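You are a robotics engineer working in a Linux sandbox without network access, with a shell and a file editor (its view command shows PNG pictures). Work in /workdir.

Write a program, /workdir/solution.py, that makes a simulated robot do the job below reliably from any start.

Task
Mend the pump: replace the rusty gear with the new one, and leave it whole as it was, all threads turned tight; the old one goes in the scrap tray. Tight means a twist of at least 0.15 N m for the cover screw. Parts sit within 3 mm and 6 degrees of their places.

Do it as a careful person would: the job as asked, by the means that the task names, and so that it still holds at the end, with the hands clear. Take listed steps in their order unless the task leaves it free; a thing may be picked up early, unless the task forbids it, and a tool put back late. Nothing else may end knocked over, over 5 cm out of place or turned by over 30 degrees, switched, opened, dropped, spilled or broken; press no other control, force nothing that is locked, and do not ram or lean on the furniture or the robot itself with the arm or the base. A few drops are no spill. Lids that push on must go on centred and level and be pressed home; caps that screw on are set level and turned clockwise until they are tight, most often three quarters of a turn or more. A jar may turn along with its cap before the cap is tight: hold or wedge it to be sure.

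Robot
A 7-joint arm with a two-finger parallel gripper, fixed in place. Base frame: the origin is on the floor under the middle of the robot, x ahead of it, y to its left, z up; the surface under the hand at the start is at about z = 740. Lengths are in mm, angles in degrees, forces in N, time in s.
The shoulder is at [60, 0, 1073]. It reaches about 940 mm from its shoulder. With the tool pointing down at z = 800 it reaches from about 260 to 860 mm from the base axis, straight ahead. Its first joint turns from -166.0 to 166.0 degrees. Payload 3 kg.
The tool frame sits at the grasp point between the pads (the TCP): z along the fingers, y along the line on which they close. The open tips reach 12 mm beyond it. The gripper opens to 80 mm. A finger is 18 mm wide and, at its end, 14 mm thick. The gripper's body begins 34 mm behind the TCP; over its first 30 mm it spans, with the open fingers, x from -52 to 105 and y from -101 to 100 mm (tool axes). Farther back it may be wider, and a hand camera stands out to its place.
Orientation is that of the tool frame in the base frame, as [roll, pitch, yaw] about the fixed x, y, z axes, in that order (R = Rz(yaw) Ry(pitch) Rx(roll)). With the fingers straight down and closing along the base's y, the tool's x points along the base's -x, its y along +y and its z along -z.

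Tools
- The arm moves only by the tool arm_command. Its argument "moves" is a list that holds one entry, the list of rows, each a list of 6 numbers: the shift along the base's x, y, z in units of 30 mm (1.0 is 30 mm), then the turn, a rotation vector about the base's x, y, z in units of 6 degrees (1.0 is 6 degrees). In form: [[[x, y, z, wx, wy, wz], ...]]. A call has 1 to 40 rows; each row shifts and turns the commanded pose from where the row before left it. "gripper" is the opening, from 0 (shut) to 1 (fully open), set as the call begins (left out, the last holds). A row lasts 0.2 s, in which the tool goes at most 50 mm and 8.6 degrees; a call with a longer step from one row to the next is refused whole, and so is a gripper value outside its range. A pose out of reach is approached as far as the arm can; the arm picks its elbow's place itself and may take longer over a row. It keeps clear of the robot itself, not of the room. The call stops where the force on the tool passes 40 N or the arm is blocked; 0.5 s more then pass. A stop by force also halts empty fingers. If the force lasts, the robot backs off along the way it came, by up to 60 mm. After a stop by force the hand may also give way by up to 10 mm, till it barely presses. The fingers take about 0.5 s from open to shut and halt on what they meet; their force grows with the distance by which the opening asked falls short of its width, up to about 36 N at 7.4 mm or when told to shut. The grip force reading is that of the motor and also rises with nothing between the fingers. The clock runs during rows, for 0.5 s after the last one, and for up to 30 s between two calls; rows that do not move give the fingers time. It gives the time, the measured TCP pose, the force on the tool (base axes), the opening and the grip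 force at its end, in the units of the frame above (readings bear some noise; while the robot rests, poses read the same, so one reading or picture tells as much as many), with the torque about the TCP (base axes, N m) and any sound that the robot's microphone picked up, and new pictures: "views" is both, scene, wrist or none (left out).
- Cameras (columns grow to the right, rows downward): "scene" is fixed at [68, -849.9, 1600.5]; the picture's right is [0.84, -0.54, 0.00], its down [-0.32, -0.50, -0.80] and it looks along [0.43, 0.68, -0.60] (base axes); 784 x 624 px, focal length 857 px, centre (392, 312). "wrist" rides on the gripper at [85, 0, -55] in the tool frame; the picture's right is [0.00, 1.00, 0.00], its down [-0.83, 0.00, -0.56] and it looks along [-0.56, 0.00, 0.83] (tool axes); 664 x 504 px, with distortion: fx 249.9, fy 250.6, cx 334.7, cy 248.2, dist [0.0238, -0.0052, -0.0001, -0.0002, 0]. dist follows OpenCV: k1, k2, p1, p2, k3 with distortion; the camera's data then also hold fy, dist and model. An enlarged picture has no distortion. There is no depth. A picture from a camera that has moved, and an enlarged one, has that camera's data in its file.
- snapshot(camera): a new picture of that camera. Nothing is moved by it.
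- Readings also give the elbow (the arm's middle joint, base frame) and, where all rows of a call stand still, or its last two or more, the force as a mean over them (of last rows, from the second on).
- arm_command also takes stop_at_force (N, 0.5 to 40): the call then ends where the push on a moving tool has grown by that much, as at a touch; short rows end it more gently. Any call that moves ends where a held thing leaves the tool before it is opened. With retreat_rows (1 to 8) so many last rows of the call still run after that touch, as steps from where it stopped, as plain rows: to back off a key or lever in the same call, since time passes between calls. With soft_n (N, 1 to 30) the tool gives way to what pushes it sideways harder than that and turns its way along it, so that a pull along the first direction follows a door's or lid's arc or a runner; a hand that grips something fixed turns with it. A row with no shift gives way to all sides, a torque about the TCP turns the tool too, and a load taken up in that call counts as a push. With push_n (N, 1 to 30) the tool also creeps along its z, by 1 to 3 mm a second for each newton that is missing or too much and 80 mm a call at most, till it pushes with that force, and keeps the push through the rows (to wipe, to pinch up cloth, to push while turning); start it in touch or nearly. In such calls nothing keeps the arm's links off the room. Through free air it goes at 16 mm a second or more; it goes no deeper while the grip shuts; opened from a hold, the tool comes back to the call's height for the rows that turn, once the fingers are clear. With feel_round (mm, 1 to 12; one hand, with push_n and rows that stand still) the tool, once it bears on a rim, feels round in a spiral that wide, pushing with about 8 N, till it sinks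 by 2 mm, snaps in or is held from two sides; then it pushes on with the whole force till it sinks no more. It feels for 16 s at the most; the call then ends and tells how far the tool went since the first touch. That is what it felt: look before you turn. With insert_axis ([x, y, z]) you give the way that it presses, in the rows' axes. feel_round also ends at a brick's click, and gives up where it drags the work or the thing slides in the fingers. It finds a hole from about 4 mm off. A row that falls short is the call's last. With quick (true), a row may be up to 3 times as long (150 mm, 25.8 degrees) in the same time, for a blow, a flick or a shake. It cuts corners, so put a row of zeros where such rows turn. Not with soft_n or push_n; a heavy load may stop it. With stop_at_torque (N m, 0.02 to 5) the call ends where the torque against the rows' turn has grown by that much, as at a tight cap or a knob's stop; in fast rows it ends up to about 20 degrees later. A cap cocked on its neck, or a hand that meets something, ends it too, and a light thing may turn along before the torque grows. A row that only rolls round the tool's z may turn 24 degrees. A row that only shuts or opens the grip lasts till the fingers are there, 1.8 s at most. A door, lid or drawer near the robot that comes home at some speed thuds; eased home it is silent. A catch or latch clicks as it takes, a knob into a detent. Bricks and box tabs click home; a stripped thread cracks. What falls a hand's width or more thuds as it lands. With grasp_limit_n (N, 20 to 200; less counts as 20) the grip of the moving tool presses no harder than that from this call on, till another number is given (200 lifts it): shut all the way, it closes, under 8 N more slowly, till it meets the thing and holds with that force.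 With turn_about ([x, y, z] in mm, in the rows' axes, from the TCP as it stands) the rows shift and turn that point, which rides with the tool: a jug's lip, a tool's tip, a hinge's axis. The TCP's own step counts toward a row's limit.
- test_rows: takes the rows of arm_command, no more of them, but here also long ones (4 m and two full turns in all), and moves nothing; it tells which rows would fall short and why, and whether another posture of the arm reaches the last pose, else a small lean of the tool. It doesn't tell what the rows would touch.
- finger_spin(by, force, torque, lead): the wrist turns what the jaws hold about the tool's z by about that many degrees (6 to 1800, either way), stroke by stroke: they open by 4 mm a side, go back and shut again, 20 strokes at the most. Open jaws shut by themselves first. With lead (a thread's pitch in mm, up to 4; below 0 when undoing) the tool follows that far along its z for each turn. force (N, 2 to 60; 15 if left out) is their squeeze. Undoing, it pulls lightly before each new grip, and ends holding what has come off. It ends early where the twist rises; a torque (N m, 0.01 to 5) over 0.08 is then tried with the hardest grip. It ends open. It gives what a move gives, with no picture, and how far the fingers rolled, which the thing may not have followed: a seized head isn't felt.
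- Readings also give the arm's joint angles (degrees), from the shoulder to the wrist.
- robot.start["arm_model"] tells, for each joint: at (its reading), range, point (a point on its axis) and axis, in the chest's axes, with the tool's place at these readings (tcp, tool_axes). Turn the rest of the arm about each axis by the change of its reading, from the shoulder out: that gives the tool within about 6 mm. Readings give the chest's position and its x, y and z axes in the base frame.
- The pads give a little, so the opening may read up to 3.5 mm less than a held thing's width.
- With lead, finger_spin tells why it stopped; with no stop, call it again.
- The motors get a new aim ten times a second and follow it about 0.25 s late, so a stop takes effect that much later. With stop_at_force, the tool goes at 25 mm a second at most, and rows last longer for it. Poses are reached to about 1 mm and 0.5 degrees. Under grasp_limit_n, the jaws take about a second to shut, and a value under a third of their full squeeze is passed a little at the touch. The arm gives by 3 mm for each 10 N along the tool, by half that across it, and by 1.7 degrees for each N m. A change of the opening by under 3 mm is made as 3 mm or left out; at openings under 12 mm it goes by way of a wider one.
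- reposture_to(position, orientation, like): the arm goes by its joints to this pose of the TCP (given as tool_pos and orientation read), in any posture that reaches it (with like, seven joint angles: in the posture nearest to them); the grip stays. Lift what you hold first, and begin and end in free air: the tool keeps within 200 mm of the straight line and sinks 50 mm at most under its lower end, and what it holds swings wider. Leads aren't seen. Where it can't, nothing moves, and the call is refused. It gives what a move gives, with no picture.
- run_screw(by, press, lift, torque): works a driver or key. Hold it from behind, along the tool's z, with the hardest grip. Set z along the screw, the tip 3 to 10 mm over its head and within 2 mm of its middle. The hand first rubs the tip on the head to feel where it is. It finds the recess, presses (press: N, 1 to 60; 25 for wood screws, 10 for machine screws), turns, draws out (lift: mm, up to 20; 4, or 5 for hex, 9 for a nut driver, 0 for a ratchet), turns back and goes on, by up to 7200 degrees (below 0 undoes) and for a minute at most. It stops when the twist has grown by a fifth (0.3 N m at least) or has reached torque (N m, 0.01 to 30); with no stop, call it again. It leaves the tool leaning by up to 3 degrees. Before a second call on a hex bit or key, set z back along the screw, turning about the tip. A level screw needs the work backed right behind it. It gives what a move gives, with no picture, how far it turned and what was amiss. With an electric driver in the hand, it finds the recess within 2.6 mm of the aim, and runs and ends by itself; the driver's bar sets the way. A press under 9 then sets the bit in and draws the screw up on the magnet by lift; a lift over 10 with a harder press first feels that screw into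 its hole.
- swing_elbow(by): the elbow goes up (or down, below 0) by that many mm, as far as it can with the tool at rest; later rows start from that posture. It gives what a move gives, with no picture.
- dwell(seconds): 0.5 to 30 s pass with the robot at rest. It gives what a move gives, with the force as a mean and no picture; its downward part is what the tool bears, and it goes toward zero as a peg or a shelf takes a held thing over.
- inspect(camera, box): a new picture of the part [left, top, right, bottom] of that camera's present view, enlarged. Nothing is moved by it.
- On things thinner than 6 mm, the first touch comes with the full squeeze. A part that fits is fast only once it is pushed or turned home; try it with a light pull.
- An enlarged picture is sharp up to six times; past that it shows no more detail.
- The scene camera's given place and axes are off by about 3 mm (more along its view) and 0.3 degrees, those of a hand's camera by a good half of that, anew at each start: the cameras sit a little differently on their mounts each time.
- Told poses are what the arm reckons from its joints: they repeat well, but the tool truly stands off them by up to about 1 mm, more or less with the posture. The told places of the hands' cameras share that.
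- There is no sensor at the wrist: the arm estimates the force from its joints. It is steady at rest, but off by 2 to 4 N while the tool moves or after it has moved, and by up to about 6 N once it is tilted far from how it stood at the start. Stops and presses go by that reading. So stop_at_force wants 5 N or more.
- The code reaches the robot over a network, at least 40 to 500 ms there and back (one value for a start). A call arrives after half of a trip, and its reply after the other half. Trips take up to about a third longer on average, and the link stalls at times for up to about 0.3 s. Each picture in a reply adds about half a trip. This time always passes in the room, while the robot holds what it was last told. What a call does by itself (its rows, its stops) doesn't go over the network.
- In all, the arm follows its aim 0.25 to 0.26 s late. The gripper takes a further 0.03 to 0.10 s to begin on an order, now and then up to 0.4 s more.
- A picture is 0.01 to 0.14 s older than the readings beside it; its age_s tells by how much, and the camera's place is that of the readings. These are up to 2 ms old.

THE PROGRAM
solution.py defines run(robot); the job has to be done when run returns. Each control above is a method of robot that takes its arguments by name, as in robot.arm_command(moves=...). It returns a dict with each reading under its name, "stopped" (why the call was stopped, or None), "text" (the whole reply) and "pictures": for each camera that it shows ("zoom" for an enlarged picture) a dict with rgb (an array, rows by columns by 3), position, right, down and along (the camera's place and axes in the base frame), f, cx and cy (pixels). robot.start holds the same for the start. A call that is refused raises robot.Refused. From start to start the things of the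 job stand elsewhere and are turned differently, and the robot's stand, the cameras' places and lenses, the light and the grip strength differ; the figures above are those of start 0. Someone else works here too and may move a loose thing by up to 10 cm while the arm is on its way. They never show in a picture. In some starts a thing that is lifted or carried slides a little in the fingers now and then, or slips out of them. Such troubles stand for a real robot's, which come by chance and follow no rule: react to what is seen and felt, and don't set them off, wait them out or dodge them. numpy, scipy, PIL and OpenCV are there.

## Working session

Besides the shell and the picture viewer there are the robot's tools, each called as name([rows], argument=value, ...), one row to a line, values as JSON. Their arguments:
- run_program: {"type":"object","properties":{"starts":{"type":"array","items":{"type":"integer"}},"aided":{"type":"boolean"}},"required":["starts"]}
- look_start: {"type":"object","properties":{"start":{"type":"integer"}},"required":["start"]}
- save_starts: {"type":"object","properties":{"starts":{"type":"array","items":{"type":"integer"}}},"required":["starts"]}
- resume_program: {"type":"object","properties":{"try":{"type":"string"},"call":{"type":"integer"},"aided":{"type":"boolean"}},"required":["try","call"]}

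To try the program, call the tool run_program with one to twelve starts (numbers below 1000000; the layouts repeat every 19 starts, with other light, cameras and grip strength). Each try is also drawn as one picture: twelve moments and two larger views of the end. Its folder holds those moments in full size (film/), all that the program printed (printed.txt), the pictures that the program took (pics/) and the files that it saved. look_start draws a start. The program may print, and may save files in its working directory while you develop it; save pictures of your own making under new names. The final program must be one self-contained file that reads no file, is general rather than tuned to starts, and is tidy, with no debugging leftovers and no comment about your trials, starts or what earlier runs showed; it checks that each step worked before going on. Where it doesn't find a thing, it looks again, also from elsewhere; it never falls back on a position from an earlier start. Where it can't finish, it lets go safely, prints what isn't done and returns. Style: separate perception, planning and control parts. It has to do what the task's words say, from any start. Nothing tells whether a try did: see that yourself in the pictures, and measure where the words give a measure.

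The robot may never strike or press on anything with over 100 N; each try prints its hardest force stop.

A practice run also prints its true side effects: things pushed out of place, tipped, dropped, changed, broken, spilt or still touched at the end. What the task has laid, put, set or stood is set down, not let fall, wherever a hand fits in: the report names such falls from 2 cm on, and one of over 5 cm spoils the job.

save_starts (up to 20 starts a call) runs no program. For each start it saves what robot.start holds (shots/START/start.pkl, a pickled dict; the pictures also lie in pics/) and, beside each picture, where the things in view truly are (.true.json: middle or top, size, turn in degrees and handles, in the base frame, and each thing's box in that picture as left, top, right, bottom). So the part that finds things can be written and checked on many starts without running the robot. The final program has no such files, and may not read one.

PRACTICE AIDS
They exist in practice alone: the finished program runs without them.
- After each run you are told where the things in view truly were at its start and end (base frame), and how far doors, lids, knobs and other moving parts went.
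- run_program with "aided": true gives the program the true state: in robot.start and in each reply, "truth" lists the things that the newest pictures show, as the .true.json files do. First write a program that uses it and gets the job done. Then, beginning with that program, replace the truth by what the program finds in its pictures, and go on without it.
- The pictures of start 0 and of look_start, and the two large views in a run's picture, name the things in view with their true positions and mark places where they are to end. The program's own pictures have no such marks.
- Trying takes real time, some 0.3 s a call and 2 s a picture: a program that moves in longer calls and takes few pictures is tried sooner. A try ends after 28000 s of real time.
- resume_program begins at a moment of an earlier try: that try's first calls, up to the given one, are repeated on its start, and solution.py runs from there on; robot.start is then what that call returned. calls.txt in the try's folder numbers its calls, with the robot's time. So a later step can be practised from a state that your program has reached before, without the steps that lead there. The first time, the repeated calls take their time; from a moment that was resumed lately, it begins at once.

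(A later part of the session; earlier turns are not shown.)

```bash
cd /workdir && cat src/b_perception.py
```

```text
# ======================================================================================
# Perception
# ======================================================================================

Sighting = namedtuple("Sighting", "pose score")
INDEPENDENT_EDGES = 30    # what one picture's edge points are worth against a prior


class View:
    """A picture with its camera; `clear` marks the pixels that the hand does not hide."""

    def __init__(self, logs, camera, lens, distortion=None, clear=None):
        self.logs, self.camera, self.lens, self.distortion = logs, camera, lens, distortion
        self.clear = np.ones(logs.shape[:2], np.uint8) if clear is None else clear

    @classmethod
    def of(cls, picture, tool, gap, mount=Pose()):
        axes = np.array([picture["right"], picture["down"], picture["along"]], float).T
        camera = Pose(picture["position"], Rotation.from_matrix(axes).as_matrix()) * mount
        lens = np.array([picture["f"], picture.get("fy", picture["f"]), picture["cx"], picture["cy"]], float)
        view = cls(np.log(picture["rgb"].astype(np.float32) + 12), camera, lens, picture.get("dist"))
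        for block in hand_blocks(gap):
            points = tool(fill(block, 25.0))
            points = points[view.in_front(points, 4.0) & (camera.inverse()(points)[:, 2] > 20)]
            if len(points) > 2:
                outline = np.clip(view.project(points, lens_only=True), -4000, 4000).astype(np.int32)
                cv2.fillConvexPoly(view.clear, cv2.convexHull(outline), 0)
        view.clear = cv2.erode(view.clear, np.ones((5, 5), np.uint8))
        return view

    def seen_from(self, frame):
        """The same view with its camera given in another frame."""
        return View(self.logs, frame.inverse() * self.camera, self.lens, self.distortion, self.clear)

    def in_front(self, points, limit=2.0):
        local = self.camera.inverse()(points)
        return np.hypot(local[..., 0], local[..., 1]) < limit * local[..., 2]

    def project(self, points, lens_only=False):
        local = self.camera.inverse()(points)
        flat = local[..., :2] / np.maximum(local[..., 2:], 1e-3)
        if self.distortion is not None and not lens_only:
            k1, k2, p1, p2, k3 = self.distortion
            r2 = np.minimum((flat ** 2).sum(-1, keepdims=True), 4.0)
            skew = 2 * flat * (flat @ (p2, p1))[..., None] + r2 * (p2, p1)
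            flat = flat * (1 + r2 * (k1 + r2 * (k2 + r2 * k3))) + skew
        return flat * self.lens[:2] + self.lens[2:]

    def scale(self, point):
        """Pixels per mm at the point."""
        return self.lens[0] / max(self.camera.inverse()(point)[2], 1.0)

    def lookup(self, image, pixels, outside=0):
        columns, rows = np.moveaxis(np.rint(pixels).astype(int), -1, 0)
        height, width = image.shape[:2]
        values = image[np.clip(rows, 0, height - 1), np.clip(columns, 0, width - 1)]
        values[(rows < 0) | (rows >= height) | (columns < 0) | (columns >= width)] = outside
        return values

    def shows(self, points):
        points = np.atleast_2d(points)
        return self.in_front(points) & (self.lookup(self.clear, self.project(points)) > 0)

    def patch(self, centre, radius, grain):
        """The surroundings of a point, undistorted, with a pixel about `grain` mm wide."""
        local = self.camera.inverse()(centre)
        depth = max(local[2], 20.0)
        focal, half = depth / grain, int(radius / grain * min(np.linalg.norm(local) / depth, 1.6))
        lens = np.r_[focal, focal, half - focal * local[:2] / depth]
        pixels = lattice(*[np.arange(2 * half + 1)] * 2)[:, ::-1]
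        rays = self.camera(at_height((pixels - lens[2:]) / focal, 1))
        source = self.project(rays).reshape(2 * half + 1, -1, 2).astype(np.float32)
        logs = cv2.GaussianBlur(self.logs, (0, 0), max(0.45 * self.lens[0] / focal, 0.3))
        return Patch(cv2.remap(logs, source, None, cv2.INTER_CUBIC, borderMode=cv2.BORDER_REPLICATE),
                     self.camera, lens, clear=cv2.remap(self.clear, source, None, cv2.INTER_NEAREST))


class Patch(View):
    """A cut-out of a view in which the edges of a shape are looked for."""

    FAINT_EDGE = 0.035

    def __init__(self, logs, camera, lens, clear):
        super().__init__(logs, camera, lens, clear=clear)
        red, green, blue = cv2.split(cv2.GaussianBlur(logs, (0, 0), 0.8))
        self.tones = cv2.merge([(red + green + blue) / 3, 1.5 * (red - green), blue - green])
        across, down = (cv2.Scharr(self.tones, -1, *order) / 32 for order in ((1, 0), (0, 1)))
        grain = ((across + 1j * down) ** 2).sum(-1)
        self.grain = grain / (np.abs(grain) + self.FAINT_EDGE ** 2) * (clear > 0)

    def outline(self, shape, pose):
        """The shape's visible edge points: in its own frame, as pixels, and their normals."""
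        points, tangents = shape.edges(pose.inverse()(self.camera.t))
        pixels = self.project(pose(points))
        normals = unit(self.project(pose(points + 0.1 * tangents)) - pixels)[:, ::-1] * (1, -1)
        return points, pixels, normals

    def support(self, shape, pose, places):
        """How well the picture's edges run along the shape's, with its origin at each place."""
        _, pixels, normals = self.outline(shape, pose)
        shifts = self.project(places) - self.project(pose.t)
        size = len(self.grain) - 1
        columns, rows = np.moveaxis(np.clip(np.rint(pixels + shifts[:, None]), 0, size).astype(np.int32), -1, 0)
        expected = (normals @ (1, -1j)) ** 2
        expected -= expected.mean()  # plain stripes must not pass for a shape
        return (self.grain[rows, columns] @ expected.astype(np.complex64)).real / len(pixels)

    def match(self, shape, pose, reach):
        """Pairs edge points with the picture's edges within reach: points, normals, offsets, weights."""
        points, pixels, normals = self.outline(shape, pose)
        reach = max(reach * self.scale(pose.t), 1.5)
        steps = np.arange(-np.ceil(reach) - 1.5, np.ceil(reach) + 2)
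        line = (pixels[:, None] + steps[:, None] * normals[:, None]).astype(np.float32)
        tones = cv2.remap(self.tones, line, None, cv2.INTER_LINEAR, borderMode=cv2.BORDER_REPLICATE)
        slope = np.linalg.norm(np.diff(tones, axis=1), axis=-1)
        before, here, after = slope[:, :-2], slope[:, 1:-1], slope[:, 2:]
        offsets = steps[1:-2] + 0.5 + 0.5 * (after - before) / np.maximum(2 * here - before - after, 1e-6)
        merit = here / (here + self.FAINT_EDGE) * (here >= np.maximum(before, after))
        merit = merit * np.exp(-0.5 * (offsets / reach) ** 2)
        pick = np.arange(len(points)), merit.argmax(1)
        weights = merit[pick] * self.lookup(self.clear, pixels)
        good = weights > 0.2
        return points[good], normals[good], ((pixels * normals).sum(1) + offsets[pick])[good], weights[good]


def agreement(shape, pose, patches):
    return float(np.mean([patch.support(shape, pose, pose.t[None])[0] for patch in patches]))


def search(shape, patches, candidates, shifts, keep=1):
    """The best supported of the candidate poses, each tried at every shift."""
    found = []
    for pose in candidates:
        scores = np.mean([patch.support(shape, pose, pose.t + shifts) for patch in patches], 0)
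        found.append(Sighting(pose.nudged(shifts[scores.argmax()]), float(scores.max())))
    return sorted(found, key=lambda sighting: -sighting.score)[:keep]


def refine(shape, start, patches, freedom, reaches=(2.0, 1.2, 0.7, 0.5), mount_freedom=np.zeros(6)):
    """Fits the pose, and on request the camera's mount, to the edges.

    A freedom gives the expected error of each shift and turn; zero keeps it as it is.
    """
    sigma = np.r_[freedom, mount_freedom].astype(float)
    free, guess = sigma > 0, np.zeros(np.count_nonzero(sigma))
    cameras = [patch.camera for patch in patches]

    def apply(values):
        change = np.zeros(12)
        change[free] = values * sigma[free]
        mount = Pose().nudged(change[6:9], change[9:])
        for patch, camera in zip(patches, cameras):
            patch.camera = camera * mount
        return start.nudged(change[:3], change[3:6]), mount

    def misfit(values):
        pose, _ = apply(values)
        errors = [values]
        for patch, (points, normals, offsets, weights) in zip(patches, matches):
            off = ((patch.project(pose(points)) * normals).sum(1) - offsets) / patch.scale(start.t)
            damped = np.sign(off) * np.sqrt(np.log1p((off / (0.3 * reach)) ** 2))
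            errors.append(damped * weights * np.sqrt(INDEPENDENT_EDGES / max(len(points), INDEPENDENT_EDGES)))
        return np.concatenate(errors)

    for reach in reaches:
        matches = [patch.match(shape, apply(guess)[0], reach) for patch in patches]
        guess = least_squares(misfit, guess, max_nfev=6).x
    pose, mount = apply(guess)
    return Sighting(pose, agreement(shape, pose, patches)), mount


class Colours:
    """Sorts the pixels of a wide view by colour, the green bench serving as the white balance."""

    def __init__(self, view):
        self.view = view
        red, green, blue = cv2.split(cv2.GaussianBlur(view.logs, (0, 0), 1.0))
        chroma = cv2.merge([red - green, blue - green])
        greenish = (chroma[..., 0] < -0.06) & (chroma[..., 1] < -0.03) & (view.clear > 0)
        bench = np.median(chroma[greenish], 0) if greenish.any() else (-0.24, -0.19)
        warm, cool = cv2.split(chroma - np.float32(bench))
        self.bench = self._ramp(np.hypot(warm, cool), 0.13, 0.07)
        self.red = self._ramp(warm, 0.55, 0.9) * self._ramp(cool, -0.1, 0.05)
        self.brass = self._ramp(cool, -0.15, -0.5) * self._ramp(warm, 0.2, 0.35) * self._ramp(warm, 1.0, 0.8)
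        self.rust = self._ramp(warm, 0.5, 0.65) * self._ramp(cool, 0.05, -0.1)
        self.steel = (1 - self.bench) * self._ramp(np.hypot(warm - 0.19, cool - 0.19), 0.26, 0.16)

    @staticmethod
    def _ramp(values, none, full):
        return np.clip((values - none) / (full - none), 0, 1)


class Survey:
    """Wide views of the bench round a point, laid over one another on a grid."""

    CELL = 4.0

    def __init__(self, views, centre, half, level):
        self.views, self.colours, self.level = views, [Colours(view) for view in views], level
        steps = spread(half, self.CELL)
        self.grid = (lattice(steps, steps) + centre[:2]).reshape(len(steps), -1, 2)
        green = cv2.erode((self.layer("bench", level) > 0.6).astype(np.uint8), np.ones((7, 7), np.uint8))
        self.on_bench = np.zeros_like(green)
        if green.any():
            cv2.fillConvexPoly(self.on_bench, cv2.convexHull(cv2.findNonZero(green)), 1)

    def layer(self, colour, z):
        return self.share(colour, at_height(self.grid.reshape(-1, 2), z)).reshape(self.grid.shape[:2])

    def share(self, colour, points):
        """The share of a colour at each point; the nearer views count more."""
        total, weight = np.zeros((2, len(points)))
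        for colours in self.colours:
            view = colours.view
            shown = view.shows(points) / np.linalg.norm(points - view.camera.t, axis=1) ** 2
            total += shown * view.lookup(getattr(colours, colour), view.project(points))
            weight += shown
        return total / np.maximum(weight, 1e-12)

    def spots(self, colour, z, radius, count):
        """The places at a height where a colour forms a spot of about that radius, best first."""
        layer, sigma = self.layer(colour, z), radius / self.CELL
        disc = cv2.getStructuringElement(cv2.MORPH_ELLIPSE, (2 * int(1.5 * sigma) + 1,) * 2)
        contrast = ndimage.gaussian_filter(cv2.morphologyEx(layer, cv2.MORPH_TOPHAT, disc), 0.5 * sigma)
        contrast -= ndimage.gaussian_filter(contrast, 1.2 * sigma)
        peaks = (contrast == ndimage.maximum_filter(contrast, int(2 * sigma) + 1)) & (contrast > 0.02)
        peaks &= self.on_bench > 0
        return at_height(self.grid[peaks][np.argsort(-contrast[peaks])[:count]], z)

    def patches(self, centre, radius, grain, count=3):
        """Cut-outs round a point from the views that show it largest."""
        shown = [view for view in self.views if view.shows(centre)[0]]
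        shown.sort(key=lambda view: -view.scale(centre))
        return [view.patch(centre, radius, grain) for view in shown[:count]]

    def heights(self):
        """How high things may stand on each cell: up to where some view sees the bench through."""
        cells = self.grid.reshape(-1, 2)
        heights, filled = np.full(len(cells), self.level), np.flatnonzero(self.on_bench)
        bare = [cv2.erode((colours.bench * colours.view.clear > 0.5).astype(np.uint8), np.ones((3, 3), np.uint8),
                          iterations=1 + int(colours.view.lens[0] / 250)) for colours in self.colours]
        for z in self.level + np.arange(3, 270, 5.0):
            for view, mask in zip(self.views, bare):
                points = at_height(cells[filled], z)
                filled = filled[~(view.in_front(points) & (view.lookup(mask, view.project(points)) > 0))]
            heights[filled] = z + 4
        return heights.reshape(self.on_bench.shape)


def level_poses(place, yaws):
    return [Pose(place, turn(Z * yaw)) for yaw in yaws]


def level_shifts(half, step):
    return lattice(spread(half, step), spread(half, step), [0])


def best(sightings):
    return max(sightings, key=lambda sighting: sighting.score, default=Sighting(None, 0.0))


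def rank_by_plug(survey, shape, z):
    """Sightings of the cover with its underside at a height, sought round each brass spot."""
    found = []
    for plug in survey.spots("brass", z + COVER_HEIGHT, 8.0, 8):
        patches = survey.patches(plug, 115.0, 1.2, 2)
        if patches:
            poses = [pose * Pose((*-IDLER, -COVER_HEIGHT)) for pose in level_poses(plug, np.arange(0, 360, 4))]
            rough = search(shape, patches, poses, level_shifts(5, 1.25))[0]
            found.append(refine(shape, rough.pose, patches, (3, 3, 0, 0, 0, 3), (3.0, 2.0))[0])
    return sorted(found, key=lambda sighting: -sighting.score)


def fit_pump(views, guess):
    """The closed pump and the error of the wrist camera's mount, from close views all round."""
    shape = closed_pump_shape()
    rough = [view.patch(guess(Z * COVER_HEIGHT), 90.0, 0.7) for view in views]
    start = search(shape, rough, [guess], level_shifts(15, 1.0))[0].pose
    fine = [view.patch(start(Z * COVER_HEIGHT), 75.0, 0.25) for view in views]
    return refine(shape, start, fine, (5, 5, 0.1, 0.5, 0.5, 3), (5, 3, 2, 1.2, 0.7, 0.5, 0.5), (1.5,) * 3 + (0.15,) * 3)


def fit_cover(views, guess):
    """The cover near a guess, from close views."""
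    rough = [view.patch(guess(Z * COVER_HEIGHT), 90.0, 0.7) for view in views]
    shifts = lattice(spread(9, 1.5), spread(9, 1.5), spread(6, 2.0))
    found = []
    for shape in (cover_shape(0.0), cover_shape(SCREW_TRAVEL)):
        start = search(shape, rough, [guess.nudged(rotation=Z * yaw) for yaw in spread(9, 3.0)], shifts)[0].pose
        fine = [view.patch(start(Z * COVER_HEIGHT), 70.0, 0.3) for view in views]
        found.append(refine(shape, start, fine, (3, 3, 3, 5, 5, 5), (4, 2.5, 1.5, 1.0, 0.6))[0])
    return best(found)


def fit_heads(views, cover):
    """Each screw head in the cover's frame; the height of its origin is that of its underside."""
    shifts = lattice(spread(1.5, 0.5), spread(1.5, 0.5), np.arange(-1, 9, 0.5))
    heads = []
    for place in at_height(SCREWS, COVER_HEIGHT):
        patches = [view.seen_from(cover).patch(place + Z * 6, 20.0, 0.25) for view in views]
        start = search(HEAD, patches, [Pose(place)], shifts)[0].pose
        heads.append(refine(HEAD, start, patches, (1, 1, 1, 0, 0, 0), (0.8, 0.5))[0])
    return heads


def find_tray(survey):
    level, found = survey.level, []
    for spot in survey.spots("red", level + TRAY_HEIGHT / 2, 60.0, 4):
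        patches = survey.patches(spot, 120.0, 2.0)
        if patches:
            poses = level_poses((*spot[:2], level), np.arange(0, 180, 4))
            rough = search(TRAY_SHAPE, patches, poses, level_shifts(30, 2.5))[0]
            tray = refine(TRAY_SHAPE, rough.pose, patches, (5, 5, 0, 0, 0, 4), (5.0, 3.0))[0]
            floor = tray.pose(at_height(rectangle(40, 30, 15), TRAY_HEIGHT / 2))
            found.append(tray._replace(score=tray.score * survey.share("red", floor).mean()))
    return best(found)


RESTING_TILTS = (0.0, 46.0, 90.0, 126.0, 180.0)


def rested(gear, level):
    """The gear raised or lowered until it touches a level."""
    ends = [at_height(circle(STUB_RADIUS - 1), z) for z in (-GEAR_FOOT, GEAR_TOP)]
    return gear.nudged(Z * (level - gear(np.concatenate(GEAR.corners + ends))[:, 2].min()))


def gear_guesses(place, level, tilts):
    poses = []
    for tilt in tilts:
        count = int(round(24 * np.sin(np.radians(tilt))))
        for heading in np.arange(count) * 360 / count if count else np.arange(4) * TOOTH_PITCH / 4:
            poses.append(rested(Pose(place, turn(Z * heading) @ turn(Y * tilt) @ turn(Z * TOOTH_PITCH / 2)), level))
    return poses


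def fit_gear(views, place, level, tilts=RESTING_TILTS, rise=0.0):
    """The gear near a place, from close views; it may lie up to `rise` above the level."""
    rough = [view.patch(place, 70.0, 0.7) for view in views]
    shifts = lattice(spread(15, 1.5), spread(15, 1.5), np.arange(0, rise + 1, 2.0))
    guesses = search(ROUGH_GEAR, rough, gear_guesses(place, level, tilts), shifts, keep=5)
    fine = [view.patch(guesses[0].pose.t, 50.0, 0.3) for view in views]

    def polish(pose):
        return refine(GEAR, pose, fine, (3, 3, 2, 8, 8, 8), (2.0, 1.5, 1.0, 0.6))[0]

    found = best(polish(guess.pose) for guess in guesses)
    return best([found, polish(found.pose * Pose(R=turn(X * 180)))])  # its two ends are nearly alike


def fit_idler(views, pump):
    """A gear that stands in the pump's idler pocket, sunk all the way or not."""
    seat = pump * Pose((*IDLER, -GEAR_FACE))
    patches = [view.patch(seat(Z * 20), 45.0, 0.3) for view in views]
    poses = [seat * Pose(R=turn(Z * phase)) for phase in np.arange(0, TOOTH_PITCH, 3.0)]
    start = search(CROWN, patches, poses, lattice(spread(3, 1.0), spread(3, 1.0), np.arange(-1, 25, 1.0)))[0].pose
    return refine(CROWN, start, patches, (2, 2, 2, 4, 4, 4), (1.5, 1.0, 0.6))[0]


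def is_rusty(views, gear):
    samples = np.concatenate([view.lookup(view.logs, view.project(gear(spread_points))) for view in views
                              for spread_points in [lattice(*[spread(6, 2.0)] * 3)]])
    return np.median(samples[:, 0] - samples[:, 1]) > 0.3


def fit_held(view, shape, grip):
    """Where a thing sits in the fingers, which let it slide and tip only in the plane of their pads."""
    patches = [view.patch(grip(shape.points.mean(0)), 1.2 * np.ptp(shape.points, axis=0).max(), 0.35)]
    poses = [Pose(R=turn(Y * angle)) * grip for angle in spread(24, 3.0)]
    starts = search(shape, patches, poses, lattice(spread(6, 1.0), [0], spread(10, 1.0)), keep=3)
    return best(refine(shape, pose, patches, (2, 0.5, 2, 0.5, 4, 2), (2.0, 1.2, 0.7, 0.5))[0]
                for pose in [grip] + [start.pose for start in starts])
```

```bash
cd /workdir && cat src/c_planning.py
```

```text
# ======================================================================================
# Planning
# ======================================================================================

Grasp = namedtuple("Grasp", "tool width opening cost")
Load = namedtuple("Load", "name grip gap")    # the grip is the thing's pose in the tool frame

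SHOULDER = np.array([60.0, 0.0, 1073.0])
HAND_LENGTH, WRIST_OFFSET, ARM_REACH = 207.0, 88.0, 716.0
WRIST_MIDDLE, WRIST_TRAVEL = 45.0, 150.0    # the hand's yaw against the arm's bearing
MOST_LEAN, FINGERTIP, RELEASE_TRAVEL = 32.0, 12.0, 14.0
SCREW_GRIP_HEIGHT, SCREW_OPENING = 14.5, 18.0
COVER_GRIP_HEIGHT, STUB_GRIP_HEIGHT = 16.0, 24.0
BLOCKED = 1e3


def hand_pose(place, yaw, lean=0.0):
    """The hand pointing down, its camera looking along the yaw; a lean raises the camera."""
    return Pose(place, turn(Z * yaw) @ turn(Y * (180 + lean)))


def middle_yaw(place):
    return bearing(place - SHOULDER) + WRIST_MIDDLE


def stance(tool):
    """A tool pose as numbers that can be interpolated: place, yaw within the wrist's travel, tilt."""
    upright, middle = tool.R @ turn(Y * 180), middle_yaw(tool.t)
    yaw = middle + wrap(Pose(R=upright).yaw - middle)
    return np.r_[tool.t, yaw, turn_vector(upright @ turn(-Z * yaw))[:2]]


def stance_pose(numbers):
    return hand_pose(numbers[:3], numbers[3]).nudged(rotation=(*numbers[4:], 0))


def overreach(tool):
    """How far the pose lies beyond the arm's reach; below zero it is within."""
    wrist = tool.t - HAND_LENGTH * tool.axis - SHOULDER
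    along = wrist @ tool.axis
    return np.hypot(np.linalg.norm(wrist - along * tool.axis) - WRIST_OFFSET, along) - ARM_REACH


def within_reach(tool):
    inwards = unit((SHOULDER - tool.t) * (1, 1, 0))
    return tool.nudged(inwards * max(0.0, 1.1 * overreach(tool) + 10))


def strain(tool):
    """A cost for poses near the limits of the arm."""
    twist, beyond = abs(stance(tool)[3] - middle_yaw(tool.t)), overreach(tool)
    barred = twist > WRIST_TRAVEL or beyond > 0 or tool.tilt < 180 - MOST_LEAN
    return BLOCKED * barred + max(0.0, beyond + 20) / 5 + max(0.0, twist - 110) / 20


class Terrain:
    """Heights over the bench: the things that are known, and a cautious guess at all else."""

    def __init__(self, survey):
        self.level, self.corner, self.cell = survey.level, survey.grid[0, 0], survey.CELL
        self.inland = ndimage.distance_transform_edt(survey.on_bench) * self.cell
        heights = survey.heights()
        depth = ndimage.distance_transform_edt(heights > self.level + 10) * self.cell
        self.clutter = np.minimum(heights, self.level + 45 + 2 * depth)
        self.things = {}

    def cells(self, points):
        index = np.rint((points[..., :2] - self.corner) / self.cell).astype(int)
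        return tuple(np.moveaxis(np.clip(index, 0, len(self.clutter) - 1), -1, 0))

    def _stamp(self, points):
        heights = np.full(self.clutter.shape, self.level)
        np.maximum.at(heights, self.cells(points), points[:, 2])
        return ndimage.grey_closing(heights, 3)

    def _widen(self, heights, margin):
        size = 2 * int(round(margin / self.cell)) + 1
        return cv2.dilate(heights, cv2.getStructuringElement(cv2.MORPH_ELLIPSE, (size, size)))

    def explain(self, points, margin):
        """Takes a recognised thing out of the clutter."""
        self.clutter[self._widen(self._stamp(points), margin) > self.level] = self.level

    def put(self, name, points):
        self.things[name] = self._stamp(points)

    def heights(self, margin, without=None):
        layers = [heights for name, heights in self.things.items() if name != without]
        return self._widen(np.max(layers + [self.clutter], 0), margin)

    def shortfall(self, heights, points):
        """By how much each point lies under the heights."""
        return heights[self.cells(points)] - points[..., 2]

    def crowding(self, without=None):
        """A function that tells how badly a cloud of points runs into things, or comes near them."""
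        maps = [(self.heights(margin, without), weight) for margin, weight in ((0, 100.0), (8, 10.0), (24, 1.0))]

        def cost(points):
            return sum(weight * np.clip(self.shortfall(heights, points) + 3, 0, 15).mean(-1)
                       for heights, weight in maps)
        return cost


def plan_flight(terrain, start, goal, bulk, margin, load=None):
    """Stances from the start to straight over the goal, clear of the terrain; a load is kept low."""
    first, last = stance(start), stance(goal)
    span = np.abs(last - first)
    line = np.linspace(first, last, 2 + int(max(np.hypot(*span[:2]) / 8, span[3:].max() / 4)))
    heights = terrain.heights(margin, load)
    floor = [numbers[2] + margin + terrain.shortfall(heights, stance_pose(numbers)(bulk)).max() for numbers in line]
    floor = ndimage.maximum_filter1d(floor, 3)
    floor = np.minimum(np.maximum.accumulate(floor), np.maximum.accumulate(floor[::-1])[::-1])
    line[:, 2] = np.maximum(floor, min(first[2], last[2]) if load else line[:, 2])
    return np.r_[[first], line, [np.maximum(line[-1], last)]]


def plan_viewpoints(terrain, place, current, count, height=95.0):
    """Hand poses over a place that look at it from different sides, the nearest one first."""
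    crowding, bulk, options = terrain.crowding(), hand_bulk(80.0), []
    fan = 75.0 * (np.arange(count) - (count - 1) / 2)
    for middle in middle_yaw(place) + spread(WRIST_TRAVEL - 5 - fan[-1], 15.0):
        tools = [within_reach(hand_pose(place + Z * height, middle + offset)) for offset in fan]
        cost = sum(crowding(tool(bulk)) for tool in tools)
        options += [(cost + 0.002 * abs(stance(order[0])[3] - stance(current)[3]), order)
                    for order in (tools, tools[::-1])]
    return min(options, key=lambda option: option[0])[1]


def plan_panorama(place, current):
    yaws = middle_yaw(place) + np.array([-135.0, -45.0, 45.0, 135.0])
    nearest_first = yaws if stance(current)[3] < yaws.mean() else yaws[::-1]
    return [within_reach(hand_pose(place, yaw)) for yaw in nearest_first]


def plan_strokes(pump, screw):
    """Where the fingers take a screw's head, and the yaws between which they miss the drive shaft."""
    place = pump((*SCREWS[screw], COVER_HEIGHT + SCREW_GRIP_HEIGHT))
    middle, half = middle_yaw(place), WRIST_TRAVEL - 5
    to_shaft = SHAFT - SCREWS[screw]
    if np.linalg.norm(to_shaft) < 45:
        middle, half = middle + wrap(pump.yaw + bearing(to_shaft) - middle, 180), 55.0
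    return place, middle - half, middle + half


def cover_grasps(cover):
    return [Grasp(cover * hand_pose(Z * COVER_GRIP_HEIGHT, yaw, lean), COVER_WIDTH, 74.0, abs(lean) / 5)
            for yaw in (90, -90) for lean in (0, 10, -10, 20, -20)]


def stub_grasps(gear):
    """Grasps by the upper stub; on a gear that leans, the fingers close level."""
    frame = Pose(gear.t, turn(Z * bearing(gear.axis)) @ turn(Y * gear.tilt))
    yaws = range(0, 360, 15) if gear.tilt < 15 else (0, 180)
    return [Grasp(frame * hand_pose(Z * (STUB_GRIP_HEIGHT + abs(lean) / 10), yaw, lean), 2 * STUB_RADIUS, 26.0,
                  abs(lean) / 5) for yaw in yaws for lean in (0, 12, -12, 22, -22)]


def teeth_grasps(gear, leans):
    """Grasps across the teeth, the fingers closing level and square to the gear's axis."""
    yaws = (0, 180) if 15 < gear.tilt < 165 else range(0, 360, 30)
    return [Grasp(hand_pose(gear.t + Z * rise, bearing(gear.axis) + yaw, lean), 2 * GEAR_RADIUS, opening,
                  1 + rise / 4 + (50 - opening) / 10)
            for yaw in yaws for lean in leans for rise, opening in ((2, 50.0), (6, 42.0))]


def rough_grasps(gear):
    """Grasps from any side, good enough to move a gear that lies in a tight spot."""
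    grasps = []
    for yaw in range(0, 360, 15):
        tool = hand_pose(gear.t + Z * 3, bearing(gear.axis) + yaw)
        local = (tool.inverse() * gear)(BULKS[NEW_GEAR])
        across = local[(np.abs(local[:, 0]) < 9) & (local[:, 2] < FINGERTIP), 1]
        tool = tool.nudged(tool.R[:, 1] * (across.max() + across.min()) / 2)
        grasps.append(Grasp(tool, np.ptp(across), np.ptp(across) + 12, 8 + abs(wrap(yaw, 90)) / 10))
    return grasps


def righting_grasps(gear):
    """Grasps, each with the attitude of the hand that rolls a toppled gear one rest nearer to upright."""
    target = max([tilt for tilt in RESTING_TILTS if tilt < gear.tilt - 20], default=0.0)
    pairs = []
    for angle in (gear.tilt - target, target - gear.tilt):
        for grasp in teeth_grasps(gear, [-angle / 2]):
            after = grasp.tool * Pose(R=turn(Y * angle))
            if abs((after * grasp.tool.inverse() * gear).tilt - target) < 10:
                pairs.append((grasp, after))
    return pairs


def rate_grasps(terrain, name, grasps):
    crowding = terrain.crowding(name)
    return [grasp.cost + strain(grasp.tool) + crowding(grasp.tool(hand_bulk(grasp.opening))) for grasp in grasps]


def choose_grasp(terrain, name, grasps):
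    return grasps[int(np.argmin(rate_grasps(terrain, name, grasps)))]


def free_places(terrain, near):
    """Places on the bench round a point, each with a cost for being far from it or near the edge."""
    places = level_shifts(204, 12.0) + near
    inland = terrain.inland[terrain.cells(places)]
    costs = np.linalg.norm((places - near)[:, :2], axis=1) / 100 + np.maximum(0, 100 - inland) / 15
    return places[inland > 50], costs[inland > 50]


def choose_landing(terrain, load, attitude, places, costs, turns):
    """The place and the turn about the vertical at which a load and the hand round it have most room."""
    crowding, options = terrain.crowding(load.name), []
    hand = load.grip.inverse()(hand_bulk(load.gap + RELEASE_TRAVEL))
    for angle in turns:
        R = turn(Z * angle) @ attitude
        totals = costs + sum(crowding(places[:, None] + bulk @ R.T) for bulk in (hand, BULKS[load.name][::3]))
        for index in np.argsort(totals)[:60]:
            pose = Pose(places[index], R)
            options.append((totals[index] + abs(wrap(angle)) / 360 + strain(pose * load.grip.inverse()), pose))
    return min(options, key=lambda option: option[0])[1]
```

```bash
cd /workdir && cat src/d_control.py
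```

```text
# ======================================================================================
# Control
# ======================================================================================

class Setback(Exception):
    """A step did not go as planned; the job looks again and has another go."""


class Arm:
    """Moves the tool and keeps its latest readings."""

    SHIFT_UNIT, TURN_UNIT, MOST_ROWS, FULL_OPENING = 30.0, 6.0, 40, 80.0
    TURN_STEP, ROLL_STEP = 8.0, 24.0

    def __init__(self, robot):
        self.robot = robot
        self._read(robot.start)

    def _read(self, reply):
        self.tool = Pose(reply["tool_pos"], Rotation.from_euler("xyz", reply["orientation"], degrees=True).as_matrix())
        self.gap, self.stopped = reply["finger_gap"], reply["stopped"]

    def send(self, rows, opening=None, **options):
        """Runs rows of a shift in mm and a turn in degrees; tells whether they ran through."""
        rows = np.array(rows, float) / np.repeat([self.SHIFT_UNIT, self.TURN_UNIT], 3)
        if opening is not None:
            options["gripper"] = float(np.clip(opening / self.FULL_OPENING, 0, 1))
        for first in range(0, len(rows), self.MOST_ROWS):
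            try:
                self._read(self.robot.arm_command(moves=[rows[first:first + self.MOST_ROWS].tolist()], **options))
            except self.robot.Refused as refusal:
                raise Setback(f"the robot refused a move: {refusal}") from refusal
            if self.stopped:
                return False
        return True

    def follow(self, stances, step, **options):
        """Goes along a line of stances by at most `step` mm a row, starting and ending gently."""
        legs = np.diff(stances, axis=0)
        effort = np.maximum(np.linalg.norm(legs[:, :3], axis=1) / step, np.linalg.norm(legs[:, 3:], axis=1) / self.TURN_STEP)
        along = np.r_[0, np.cumsum(effort + 1e-6)]
        count = int(np.ceil(along[-1]))
        pace = np.r_[0.4, np.ones(count), 0.4, 0.15] if along[-1] * step > 8 else np.ones(count)
        marks = np.r_[0, np.cumsum(pace)] * along[-1] / pace.sum()
        poses = [stance_pose(numbers) for numbers in np.array([np.interp(marks, along, c) for c in stances.T]).T]
        return self.send([np.r_[b.t - a.t, turn_vector(b.R @ a.R.T)] for a, b in zip(poses, poses[1:])], **options)

    def move(self, goal, step=20.0, **options):
        return self.follow(np.array([stance(self.tool), stance(goal)]), step, **options)

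    def miss(self, goal):
        """How far the tool is from a pose, a degree counting as a mm."""
        return np.linalg.norm(stance(goal) - stance(self.tool))

    def settle(self, goal, tolerance=0.9):
        for _ in range(3):
            if self.miss(goal) > tolerance:
                self.move(goal)
        if self.miss(goal) > 3 * tolerance:
            raise Setback("the arm does not reach its goal")

    def feel_to(self, goal, force=9.0, step=5.0):
        """Goes straight and slowly to a pose; tells whether it touched something on the way."""
        return not self.move(goal, step, stop_at_force=force)

    def grip(self, opening):
        self.send(np.zeros((1, 6)), opening)

    def roll(self, angle, shift, opening):
        """Turns the hand about the vertical, once the fingers have had time to get to the opening."""
        count = int(np.ceil(abs(angle) / self.ROLL_STEP)) or 1
        return self.send([np.zeros(6)] * 2 + [np.r_[shift, 0, 0, angle] / count] * count, opening)

    def tug(self, height):
        """Pulls up a little and goes back; tells how far the tool came."""
        low, row = self.tool.t[2], np.r_[Z * height / 2, 0, 0, 0]
        self.send([row, row])
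        rise = self.tool.t[2] - low
        self.send([-row, -row])
        return rise

    def push_down(self, force, rows=5, **options):
        self.send(np.zeros((rows, 6)), push_n=force, insert_axis=[0, 0, -1], **options)


class Eyes:
    """Takes pictures; `mounts` holds what is known of each camera's error."""

    def __init__(self, robot, arm):
        self.robot, self.arm = robot, arm
        self.mounts = {"wrist": Pose(), "scene": Pose()}
        self.wrist = self.wide().seen_from(arm.tool)

    def _view(self, picture, camera):
        return View.of(picture, self.arm.tool, self.arm.gap, self.mounts[camera])

    def wide(self, camera="wrist"):
        return self._view(self.robot.snapshot(camera=camera)["pictures"][camera], camera)

    def close(self, point, radius):
        """An enlarged wrist picture round a point."""
        point, size = self.arm.tool.inverse()(point), np.array(self.wrist.clear.shape[::-1])
        half = size * np.clip(radius * self.wrist.scale(point) / size[1], 1 / 12, 1 / 2)
        middle = np.clip(self.wrist.project(point), half, size - half)
        box = [int(value) for value in np.r_[middle - half, middle + half]]
        return self._view(self.robot.inspect(camera="wrist", box=box)["pictures"]["zoom"], "wrist")


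class Hand:
    """Takes, carries and puts things, and keeps track of where they are."""

    FREE_MARGIN, LOAD_MARGIN = 12.0, 8.0

    def __init__(self, arm, eyes):
        self.arm, self.eyes = arm, eyes
        self.terrain, self.load, self.places = None, None, {}

    def note(self, name, pose):
        self.places[name] = pose
        self.terrain.put(name, pose(BULKS[name]))

    def check_load(self):
        if self.load and self.arm.gap < self.load.gap - 4:
            name, pose, self.load = self.load.name, self.arm.tool * self.load.grip, None
            self.note(name, pose)
            raise Setback(f"the {name} slipped out of the fingers")

    def fly(self, goal, opening=None):
        """Goes over the terrain to a pose, or to as near above it as is safe."""
        arm, load = self.arm, self.load
        bulk = hand_bulk(arm.gap if opening is None else opening)
        if load:
            bulk = np.r_[bulk, load.grip(BULKS[load.name])]
        path = plan_flight(self.terrain, arm.tool, goal, bulk, self.LOAD_MARGIN if load else self.FREE_MARGIN,
                           load and load.name)
        arrived = arm.follow(path, 18.0 if load else 30.0, opening=opening)
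        self.check_load()
        if not arrived or arm.miss(stance_pose(path[-1])) > 8:
            raise Setback("the arm was held up on its way")

    def lower(self, goal):
        touched = self.arm.feel_to(goal)
        self.check_load()
        if touched and self.arm.miss(goal) > 3:
            raise Setback("something is in the way")
        self.arm.settle(goal)

    def lift(self, height):
        """Raises the load; tells whether it came freely."""
        stuck = self.arm.feel_to(self.arm.tool.nudged(Z * height), force=22.0)
        self.check_load()
        return not stuck

    def take(self, name, grasp, shape):
        """Closes on a thing, after a last look that it is still there."""
        arm, pose = self.arm, self.places[name]
        self.fly(grasp.tool.nudged(Z * 45), grasp.opening)
        radius = np.abs(shape.points).max() + 20
        patches = [self.eyes.close(pose.t, radius).patch(pose.t, radius, 0.4)]
        if search(shape, patches, [pose], level_shifts(2, 0.5))[0].score < 0.15:
            raise Setback(f"the {name} is no longer where it was")
        arm.settle(Pose((*grasp.tool.t[:2], arm.tool.t[2]), grasp.tool.R))
        self.lower(grasp.tool)
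        arm.grip(0.0)
        if abs(arm.gap - grasp.width + 1) > 5:
            raise Setback(f"the fingers missed the {name}")
        grip = arm.tool.inverse() * pose
        self.load = Load(name, grip.nudged(Y * ((grasp.tool.inverse() * pose).t[1] - grip.t[1])), arm.gap)

    def regard_load(self):
        """Looks how the load sits in the fingers."""
        load, tool = self.load, self.arm.tool
        shape = cover_shape(0.0) if load.name == COVER else GEAR
        view = self.eyes.close(tool(load.grip.t), np.abs(shape.points).max() + 25).seen_from(tool)
        seen = fit_held(view, shape, load.grip)
        if seen.score > 0.2:
            self.load = load._replace(grip=seen.pose)

    def tool_for(self, pose):
        return pose * self.load.grip.inverse()

    def bring(self, pose, height):
        """Holds the load straight over a pose, by at least that height."""
        self.fly(self.tool_for(pose).nudged(Z * height))
        self.regard_load()
        self.fly(self.tool_for(pose).nudged(Z * height))

    def set_down(self, pose):
        self.bring(pose, 10.0)
        for depth in (8.0, 25.0):
            touched = self.arm.feel_to(self.tool_for(pose).nudged(-Z * depth), force=6.0, step=3.0)
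            self.check_load()
            if touched:
                break
        self.release()

    def park(self, attitude=None):
        """Sets the load down on a free spot of the bench nearby."""
        load, level = self.load, self.terrain.level
        pose = Pose(self.arm.tool(load.grip.t), (self.arm.tool.R if attitude is None else attitude) @ load.grip.R)
        pose = Pose((*pose.t[:2], level), turn(Z * pose.yaw)) if load.name == COVER else rested(pose, level)
        self.set_down(choose_landing(self.terrain, load, pose.R, *free_places(self.terrain, pose.t), range(0, 360, 45)))

    def insert(self, seat, travel):
        """Feels the load into its seat from just above where it begins to engage."""
        arm = self.arm
        for _ in range(3):
            self.bring(seat, travel)
            self.lower(self.tool_for(seat).nudged(Z * travel))
            for _ in range(3):
                arm.push_down(8.0, feel_round=3)
                self.check_load()
                left = arm.tool.t[2] - self.tool_for(seat).t[2]
                if left < 2.0:
                    return self.release()
            if not self.lift(travel + 8 - left):
                return self.release()
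        raise Setback(f"the {self.load.name} does not go into its place")

    def release(self):
        """Opens the fingers a little and draws them up."""
        arm, load, self.load = self.arm, self.load, None
        if load:
            self.note(load.name, arm.tool * load.grip)
        arm.grip(max(arm.gap + RELEASE_TRAVEL, SCREW_OPENING))
        arm.move(within_reach(arm.tool.nudged(Z * 40)) if overreach(arm.tool) > 10 else arm.tool.nudged(Z * 40), step=12.0)
```

```bash
cd /workdir && cat src/e_job.py
```

```text
# ======================================================================================
# The job
# ======================================================================================

class Scout:
    """Finds things: first where they were last, then in wider and wider looks round."""

    PUMP_SEEN, COVER_SEEN, GEAR_SEEN, TRAY_SEEN = 0.45, 0.45, 0.27, 0.35

    def __init__(self, hand):
        self.hand, self.arm, self.eyes = hand, hand.arm, hand.eyes
        self.pump, self.level = None, TABLE_Z

    def spot_pump(self):
        """The pump's rough pose, from the fixed camera or else from the hand's, held high."""
        shape = closed_pump_shape(spacing=3.0)
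        for direction in (None, 0.0, 45.0, 90.0, -45.0):
            views = [self.eyes.wide("scene")]
            if direction is not None:
                self.arm.move(hand_pose(SHOULDER + turn(Z * direction) @ (480, 0, -20), direction), 30.0)
                views = [self.eyes.wide("scene"), self.eyes.wide()]
            seen = best(rank_by_plug(Survey(views, SHOULDER, 900, TABLE_Z), shape, TABLE_Z + BODY_HEIGHT))
            if seen.score > self.PUMP_SEEN:
                return seen.pose
        raise Setback("the pump is not to be seen")

    def circle_pump(self, pump, height):
        """Wide and close views from all round, the hand turning at a height over the pump."""
        wide, close = [], []
        for tool in plan_panorama(pump(Z * height), self.arm.tool):
            over = Pose((*tool.t[:2], max(self.arm.tool.t[2], tool.t[2])), tool.R)
            self.arm.follow(np.array([stance(self.arm.tool), stance(over), stance(tool)]), 30.0)
            wide.append(self.eyes.wide())
            close.append(self.eyes.close(pump(Z * 10), 62.0))
        return wide, close

    def touch_cover(self, pump):
        """The pump at the height at which the shut fingertips meet its cover."""
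        place = pump((0, -24, COVER_HEIGHT + FINGERTIP))
        tool = min((hand_pose(place, pump.yaw + yaw) for yaw in (0, 180)), key=strain)
        self.arm.move(tool.nudged(Z * 50), opening=0.0)
        self.arm.feel_to(tool.nudged(Z * 6))
        self.arm.push_down(8.0, rows=15)
        error = self.arm.tool.t[2] - place[2] - 0.3
        self.arm.move(tool.nudged(Z * 50))
        self.arm.grip(Arm.FULL_OPENING)
        return pump.nudged(Z * error)

    def take_stock(self):
        """Measures the pump and the cameras' errors, and maps the bench."""
        rough = self.spot_pump()
        scene = self.eyes.wide("scene")
        wide, close = self.circle_pump(rough, 110.0)
        seen, _ = fit_pump(close, rough)
        if seen.score < self.PUMP_SEEN:
            raise Setback("the pump is not where it seemed to be")
        pump = self.touch_cover(levelled(seen.pose, self.arm.tool.t))
        seen, mount = fit_pump(close + self.circle_pump(pump, 72.0)[1], pump)
        self.pump = levelled(seen.pose, self.arm.tool.t)
        self.level = self.pump.t[2] - BODY_HEIGHT
        self.eyes.mounts = {"wrist": mount, "scene": Pose((self.pump.t - rough.t) @ scene.camera.R)}
        for view, camera in zip(wide + [scene], ["wrist"] * len(wide) + ["scene"]):
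            view.camera = view.camera * self.eyes.mounts[camera]

        survey = Survey(wide + [scene], self.pump.t, 460, self.level)
        terrain = self.hand.terrain = Terrain(survey)
        terrain.explain(self.pump(BULKS[PUMP]), 28.0)
        for name in (PUMP, COVER):
            self.hand.note(name, self.pump)
        self.hand.note(OLD_GEAR, self.idler_seat())
        terrain.explain(self.find_tray(survey)(TRAY_SHAPE.bulk()), 16.0)
        terrain.explain(self.find_gear(NEW_GEAR, survey)(BULKS[NEW_GEAR]), 12.0)
        return True

    def idler_seat(self, phase=0.0):
        return self.pump * Pose((*IDLER, -GEAR_FACE), turn(Z * phase))

    def look_closely(self, place, radius, height=95.0):
        views = []
        for tool in plan_viewpoints(self.hand.terrain, place, self.arm.tool, 3, height):
            self.hand.fly(tool, Arm.FULL_OPENING)
            views.append(self.eyes.close(place, radius))
        return views

    def surveys(self, name, first=None):
        """Ever further looks round for a thing."""
        if first:
            yield first
        last = [self.hand.places[name].t] if name in self.hand.places else []
        for place in last + list(self.pump([(0, 0, 0), (0, -220, 0), (0, 200, 0)])):
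            views = []
            for tool in plan_panorama(np.r_[place[:2], self.level + 170], self.arm.tool):
                self.hand.fly(tool, None if self.hand.load else Arm.FULL_OPENING)
                views.append(self.eyes.wide())
            yield Survey(views + [self.eyes.wide("scene")], place, 420, self.level)

    def find_tray(self, first):
        for survey in self.surveys(TRAY, first):
            seen = find_tray(survey)
            if seen.score > self.TRAY_SEEN:
                self.hand.note(TRAY, seen.pose)
                return seen.pose
        raise Setback("the scrap tray is not to be seen")

    def glance(self):
        return Survey([self.eyes.wide(), self.eyes.wide("scene")], self.arm.tool.t, 300, self.level)

    def cover_leads(self):
        yield self.hand.places[COVER]
        shape = cover_shape(SCREW_TRAVEL, 3.0)
        for survey in self.surveys(COVER):
            found = [seen for z in (self.level, self.level + 25, self.pump.t[2]) for seen in rank_by_plug(survey, shape, z)]
            yield from (seen.pose for seen in sorted(found, key=lambda seen: -seen.score)[:2] if seen.score > 0.2)

    def find_cover(self):
        """The cover's pose and the views that show it."""
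        for guess in self.cover_leads():
            views = self.look_closely(guess(Z * COVER_HEIGHT), 72.0, 75.0)
            seen = fit_cover(views, guess)
            if seen.score > self.COVER_SEEN:
                self.hand.note(COVER, seen.pose)
                return seen.pose, views
        raise Setback("the cover is not to be seen")

    def gear_leads(self, name, first):
        if name in self.hand.places:
            yield self.hand.places[name].t
        others = [pose.t for other, pose in self.hand.places.items() if other in (OLD_GEAR, NEW_GEAR, COVER) and other != name]
        for survey in self.surveys(name, first):
            spots = survey.spots("rust" if name == OLD_GEAR else "steel", self.level + 22, 18.0, 8)
            yield from [spot for spot in spots if all(level_distance(spot, other) > 35 for other in others)][:3]

    def find_gear(self, name, first=None):
        for place in self.gear_leads(name, first):
            on_pump = np.all(np.abs(self.pump.inverse()(place)[:2]) < (35, 55))
            level = self.pump.t[2] if on_pump else self.level
            place = np.r_[place[:2], level + (5 if on_pump else 22)]
            views = self.look_closely(place, 50.0, 80.0 if on_pump else 95.0)
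            found = [fit_idler(views, self.pump)] if on_pump else [fit_gear(views, place, level, rise=4.0)]
            seen = best(seen for seen in found if is_rusty(views, seen.pose) == (name == OLD_GEAR))
            if seen.score > self.GEAR_SEEN:
                self.hand.note(name, seen.pose)
                return seen.pose
        raise Setback(f"the {name} is not to be seen")


class Job:
    """The steps of the repair. Each looks first, and returns True once it sees that its work is done."""

    ROUNDS = 12
    CROSSWISE = (0, 2, 1, 3)
    FREE_TURN = 360.0 * SCREW_TRAVEL / SCREW_PITCH

    def __init__(self, robot):
        self.arm = Arm(robot)
        self.hand = Hand(self.arm, Eyes(robot, self.arm))
        self.scout = Scout(self.hand)
        self.undone, self.tight, self.mesh = [0.0] * len(SCREWS), set(), TOOTH_PITCH / 2

    def run(self):
        steps = [("finding the pump, the tray and the new gear", self.scout.take_stock),
                 ("taking the cover off", self.take_cover_off),
                 ("putting the rusty gear in the scrap tray", self.scrap_old_gear),
                 ("fitting the new gear", self.fit_new_gear),
                 ("putting the cover on", self.put_cover_on),
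                 ("tightening the screws", self.tighten_screws)]
        while steps and self.attend(steps[0][1]):
            steps.pop(0)
        self.arm.move(within_reach(Pose((*self.arm.tool.t[:2], self.scout.level + 260), self.arm.tool.R)))
        print("Not done: " + "; ".join(name for name, _ in steps) if steps else "The pump is mended.")

    def attend(self, step):
        for _ in range(self.ROUNDS):
            try:
                if step():
                    return True
            except Setback as setback:
                print(f"Setback: {setback}.")
                self.let_go()
        return False

    def let_go(self):
        try:
            if self.hand.load:
                self.hand.park()
                return
        except Setback as setback:
            print(f"Setback: {setback}.")
        self.hand.release()

    def seated(self, pose, seat):
        return np.linalg.norm(pose.t - seat.t) < 2.5 and pose.tilt < 4

    def turn_screw(self, screw, sense, enough):
        """Turns a screw stroke by stroke, anticlockwise for a sense of 1, until `enough(angle)` holds."""
        arm = self.arm
        place, *yaws = plan_strokes(self.scout.pump, screw)
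        start, angle = hand_pose(place, yaws[::sense][0]), sense * (yaws[1] - yaws[0])
        self.hand.fly(start.nudged(Z * 25), SCREW_OPENING)
        self.hand.lower(start)
        for stroke in itertools.count(1):
            arm.roll(angle, Z * SCREW_PITCH * angle / 360, 0.0)
            if abs(arm.gap - 2 * HEAD_RADIUS) > 3.5:
                raise Setback("the fingers missed a screw's head")
            if enough(stroke * abs(angle)):
                break
            arm.roll(stance(start)[3] - stance(arm.tool)[3], Z * (place[2] - arm.tool.t[2]), SCREW_OPENING)
            arm.settle(start, 1.3)
        arm.grip(SCREW_OPENING)
        arm.move(arm.tool.nudged(Z * 25), step=12.0)

    def undo_screw(self, screw):
        """Turns a screw until a light pull lifts it; it stays in its hole in the cover."""
        before = self.undone[screw]

        def is_free(angle):
            self.undone[screw] = before + angle
            if self.undone[screw] < self.FREE_TURN:
                return False
            if angle > 2 * self.FREE_TURN:
                raise Setback("a screw does not come undone")
            return self.arm.tug(3.0) > 1.5

        self.turn_screw(screw, 1, is_free)

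    def take_cover_off(self):
        hand, pump = self.hand, self.scout.pump
        cover, _ = self.scout.find_cover()
        if cover.t[2] < self.scout.level + 15:
            return True
        if self.seated(cover, pump):
            for screw in self.CROSSWISE:
                self.undo_screw(screw)
        hand.take(COVER, choose_grasp(hand.terrain, COVER, cover_grasps(cover)), cover_shape(SCREW_TRAVEL))
        gripped = self.arm.tool
        if hand.lift(pump.t[2] + SHAFT_HEIGHT + SCREW_TRAVEL + 5 - cover.t[2]):
            hand.park()
        else:
            print("A screw still holds the cover.")
            self.arm.feel_to(gripped)
            hand.release()
        return False

    def take_gear(self, name, grasps):
        """Takes a gear and lifts it clear of what it stands in or on."""
        hand, gear = self.hand, self.hand.places[name]
        in_pump = level_distance(gear.t, self.scout.idler_seat().t) < 15
        hand.take(name, choose_grasp(hand.terrain, name, grasps), CROWN if in_pump else GEAR)
        if not hand.lift(max(8.0, self.scout.pump.t[2] + GEAR_FOOT + 4 - gear.t[2]) if in_pump else 8.0):
            hand.release()
            raise Setback(f"the {name} is stuck")

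    def scrap_old_gear(self):
        hand, scout = self.hand, self.scout
        gear = scout.find_gear(OLD_GEAR)
        if self.seated(gear, scout.idler_seat()):
            self.mesh = gear.yaw - scout.pump.yaw
            self.take_gear(OLD_GEAR, stub_grasps(gear))
        else:
            local = scout.find_tray(scout.glance()).inverse()(gear.t)
            if np.all(np.abs(local[:2]) < np.subtract(TRAY_HALF, 12)) and local[2] < TRAY_FLOOR + GEAR_TOP + 5:
                return True
            self.take_gear(OLD_GEAR, stub_grasps(gear) + teeth_grasps(gear, (0, 15, -15)) + rough_grasps(gear))
        for _ in range(3):
            tray = hand.places[TRAY]
            pose = rested(Pose(tray.t, self.arm.tool.R @ hand.load.grip.R), scout.level + TRAY_FLOOR)
            pose = choose_landing(hand.terrain, hand.load, pose.R, pose.t[None], np.zeros(1), range(0, 360, 30))
            hand.fly(hand.tool_for(pose).nudged(Z * TRAY_HEIGHT))
            if level_distance(scout.find_tray(scout.glance()).t, tray.t) < 12:
                hand.set_down(pose)
                return False
        raise Setback("the scrap tray does not stay in its place")

    def fit_new_gear(self):
        hand, scout = self.hand, self.scout
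        gear, seat = scout.find_gear(NEW_GEAR), scout.idler_seat(self.mesh)
        if self.seated(gear, seat):
            return True
        options = [(grasp, None) for grasp in stub_grasps(gear)]
        if gear.tilt > 60:
            options += righting_grasps(gear)
        options += [(grasp, grasp.tool) for grasp in rough_grasps(gear)]
        grasp, after = options[np.argmin(rate_grasps(hand.terrain, NEW_GEAR, [grasp for grasp, _ in options]))]
        self.take_gear(NEW_GEAR, [grasp])
        if after:
            hand.park(after.R)
        else:
            turns = np.arange(0, 360, TOOTH_PITCH)
            hand.insert(choose_landing(hand.terrain, hand.load, seat.R, seat.t[None], np.zeros(1), turns), 2 * GEAR_FACE + 2)
        return False

    def put_cover_on(self):
        hand, pump = self.hand, self.scout.pump
        cover, _ = self.scout.find_cover()
        if self.seated(cover, pump) and abs(wrap(cover.yaw - pump.yaw)) < 4:
            return True
        grasps = [grasp._replace(cost=grasp.cost + strain(pump * cover.inverse() * grasp.tool)) for grasp in cover_grasps(cover)]
        hand.take(COVER, choose_grasp(hand.terrain, COVER, grasps), cover_shape(SCREW_TRAVEL))
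        on_pump = level_distance(cover.t, pump.t) < 30
        if hand.lift(max(8.0, pump.t[2] + SHAFT_HEIGHT + 4 - cover.t[2]) if on_pump else 12.0):
            hand.insert(pump, SHAFT_HEIGHT + 2)
        else:
            hand.release()
        return False

    def tighten_screws(self):
        """Runs each screw down, then turns on until the fingers slip round its head."""
        cover, views = self.scout.find_cover()
        lifts = [head.pose.t[2] - COVER_HEIGHT for head in fit_heads(views, cover)]
        self.tight &= {screw for screw, lift in enumerate(lifts) if lift < 0.8}
        if len(self.tight) == len(SCREWS):
            return True
        for screw in self.CROSSWISE:
            if screw not in self.tight:
                down = lifts[screw] < 0.8
                needed = 500.0 if down else 360.0 * lifts[screw] / SCREW_PITCH
                self.turn_screw(screw, -1, lambda angle: angle >= needed)
                self.tight |= {screw} if down else set()
        return False


def run(robot):
    Job(robot).run()
```

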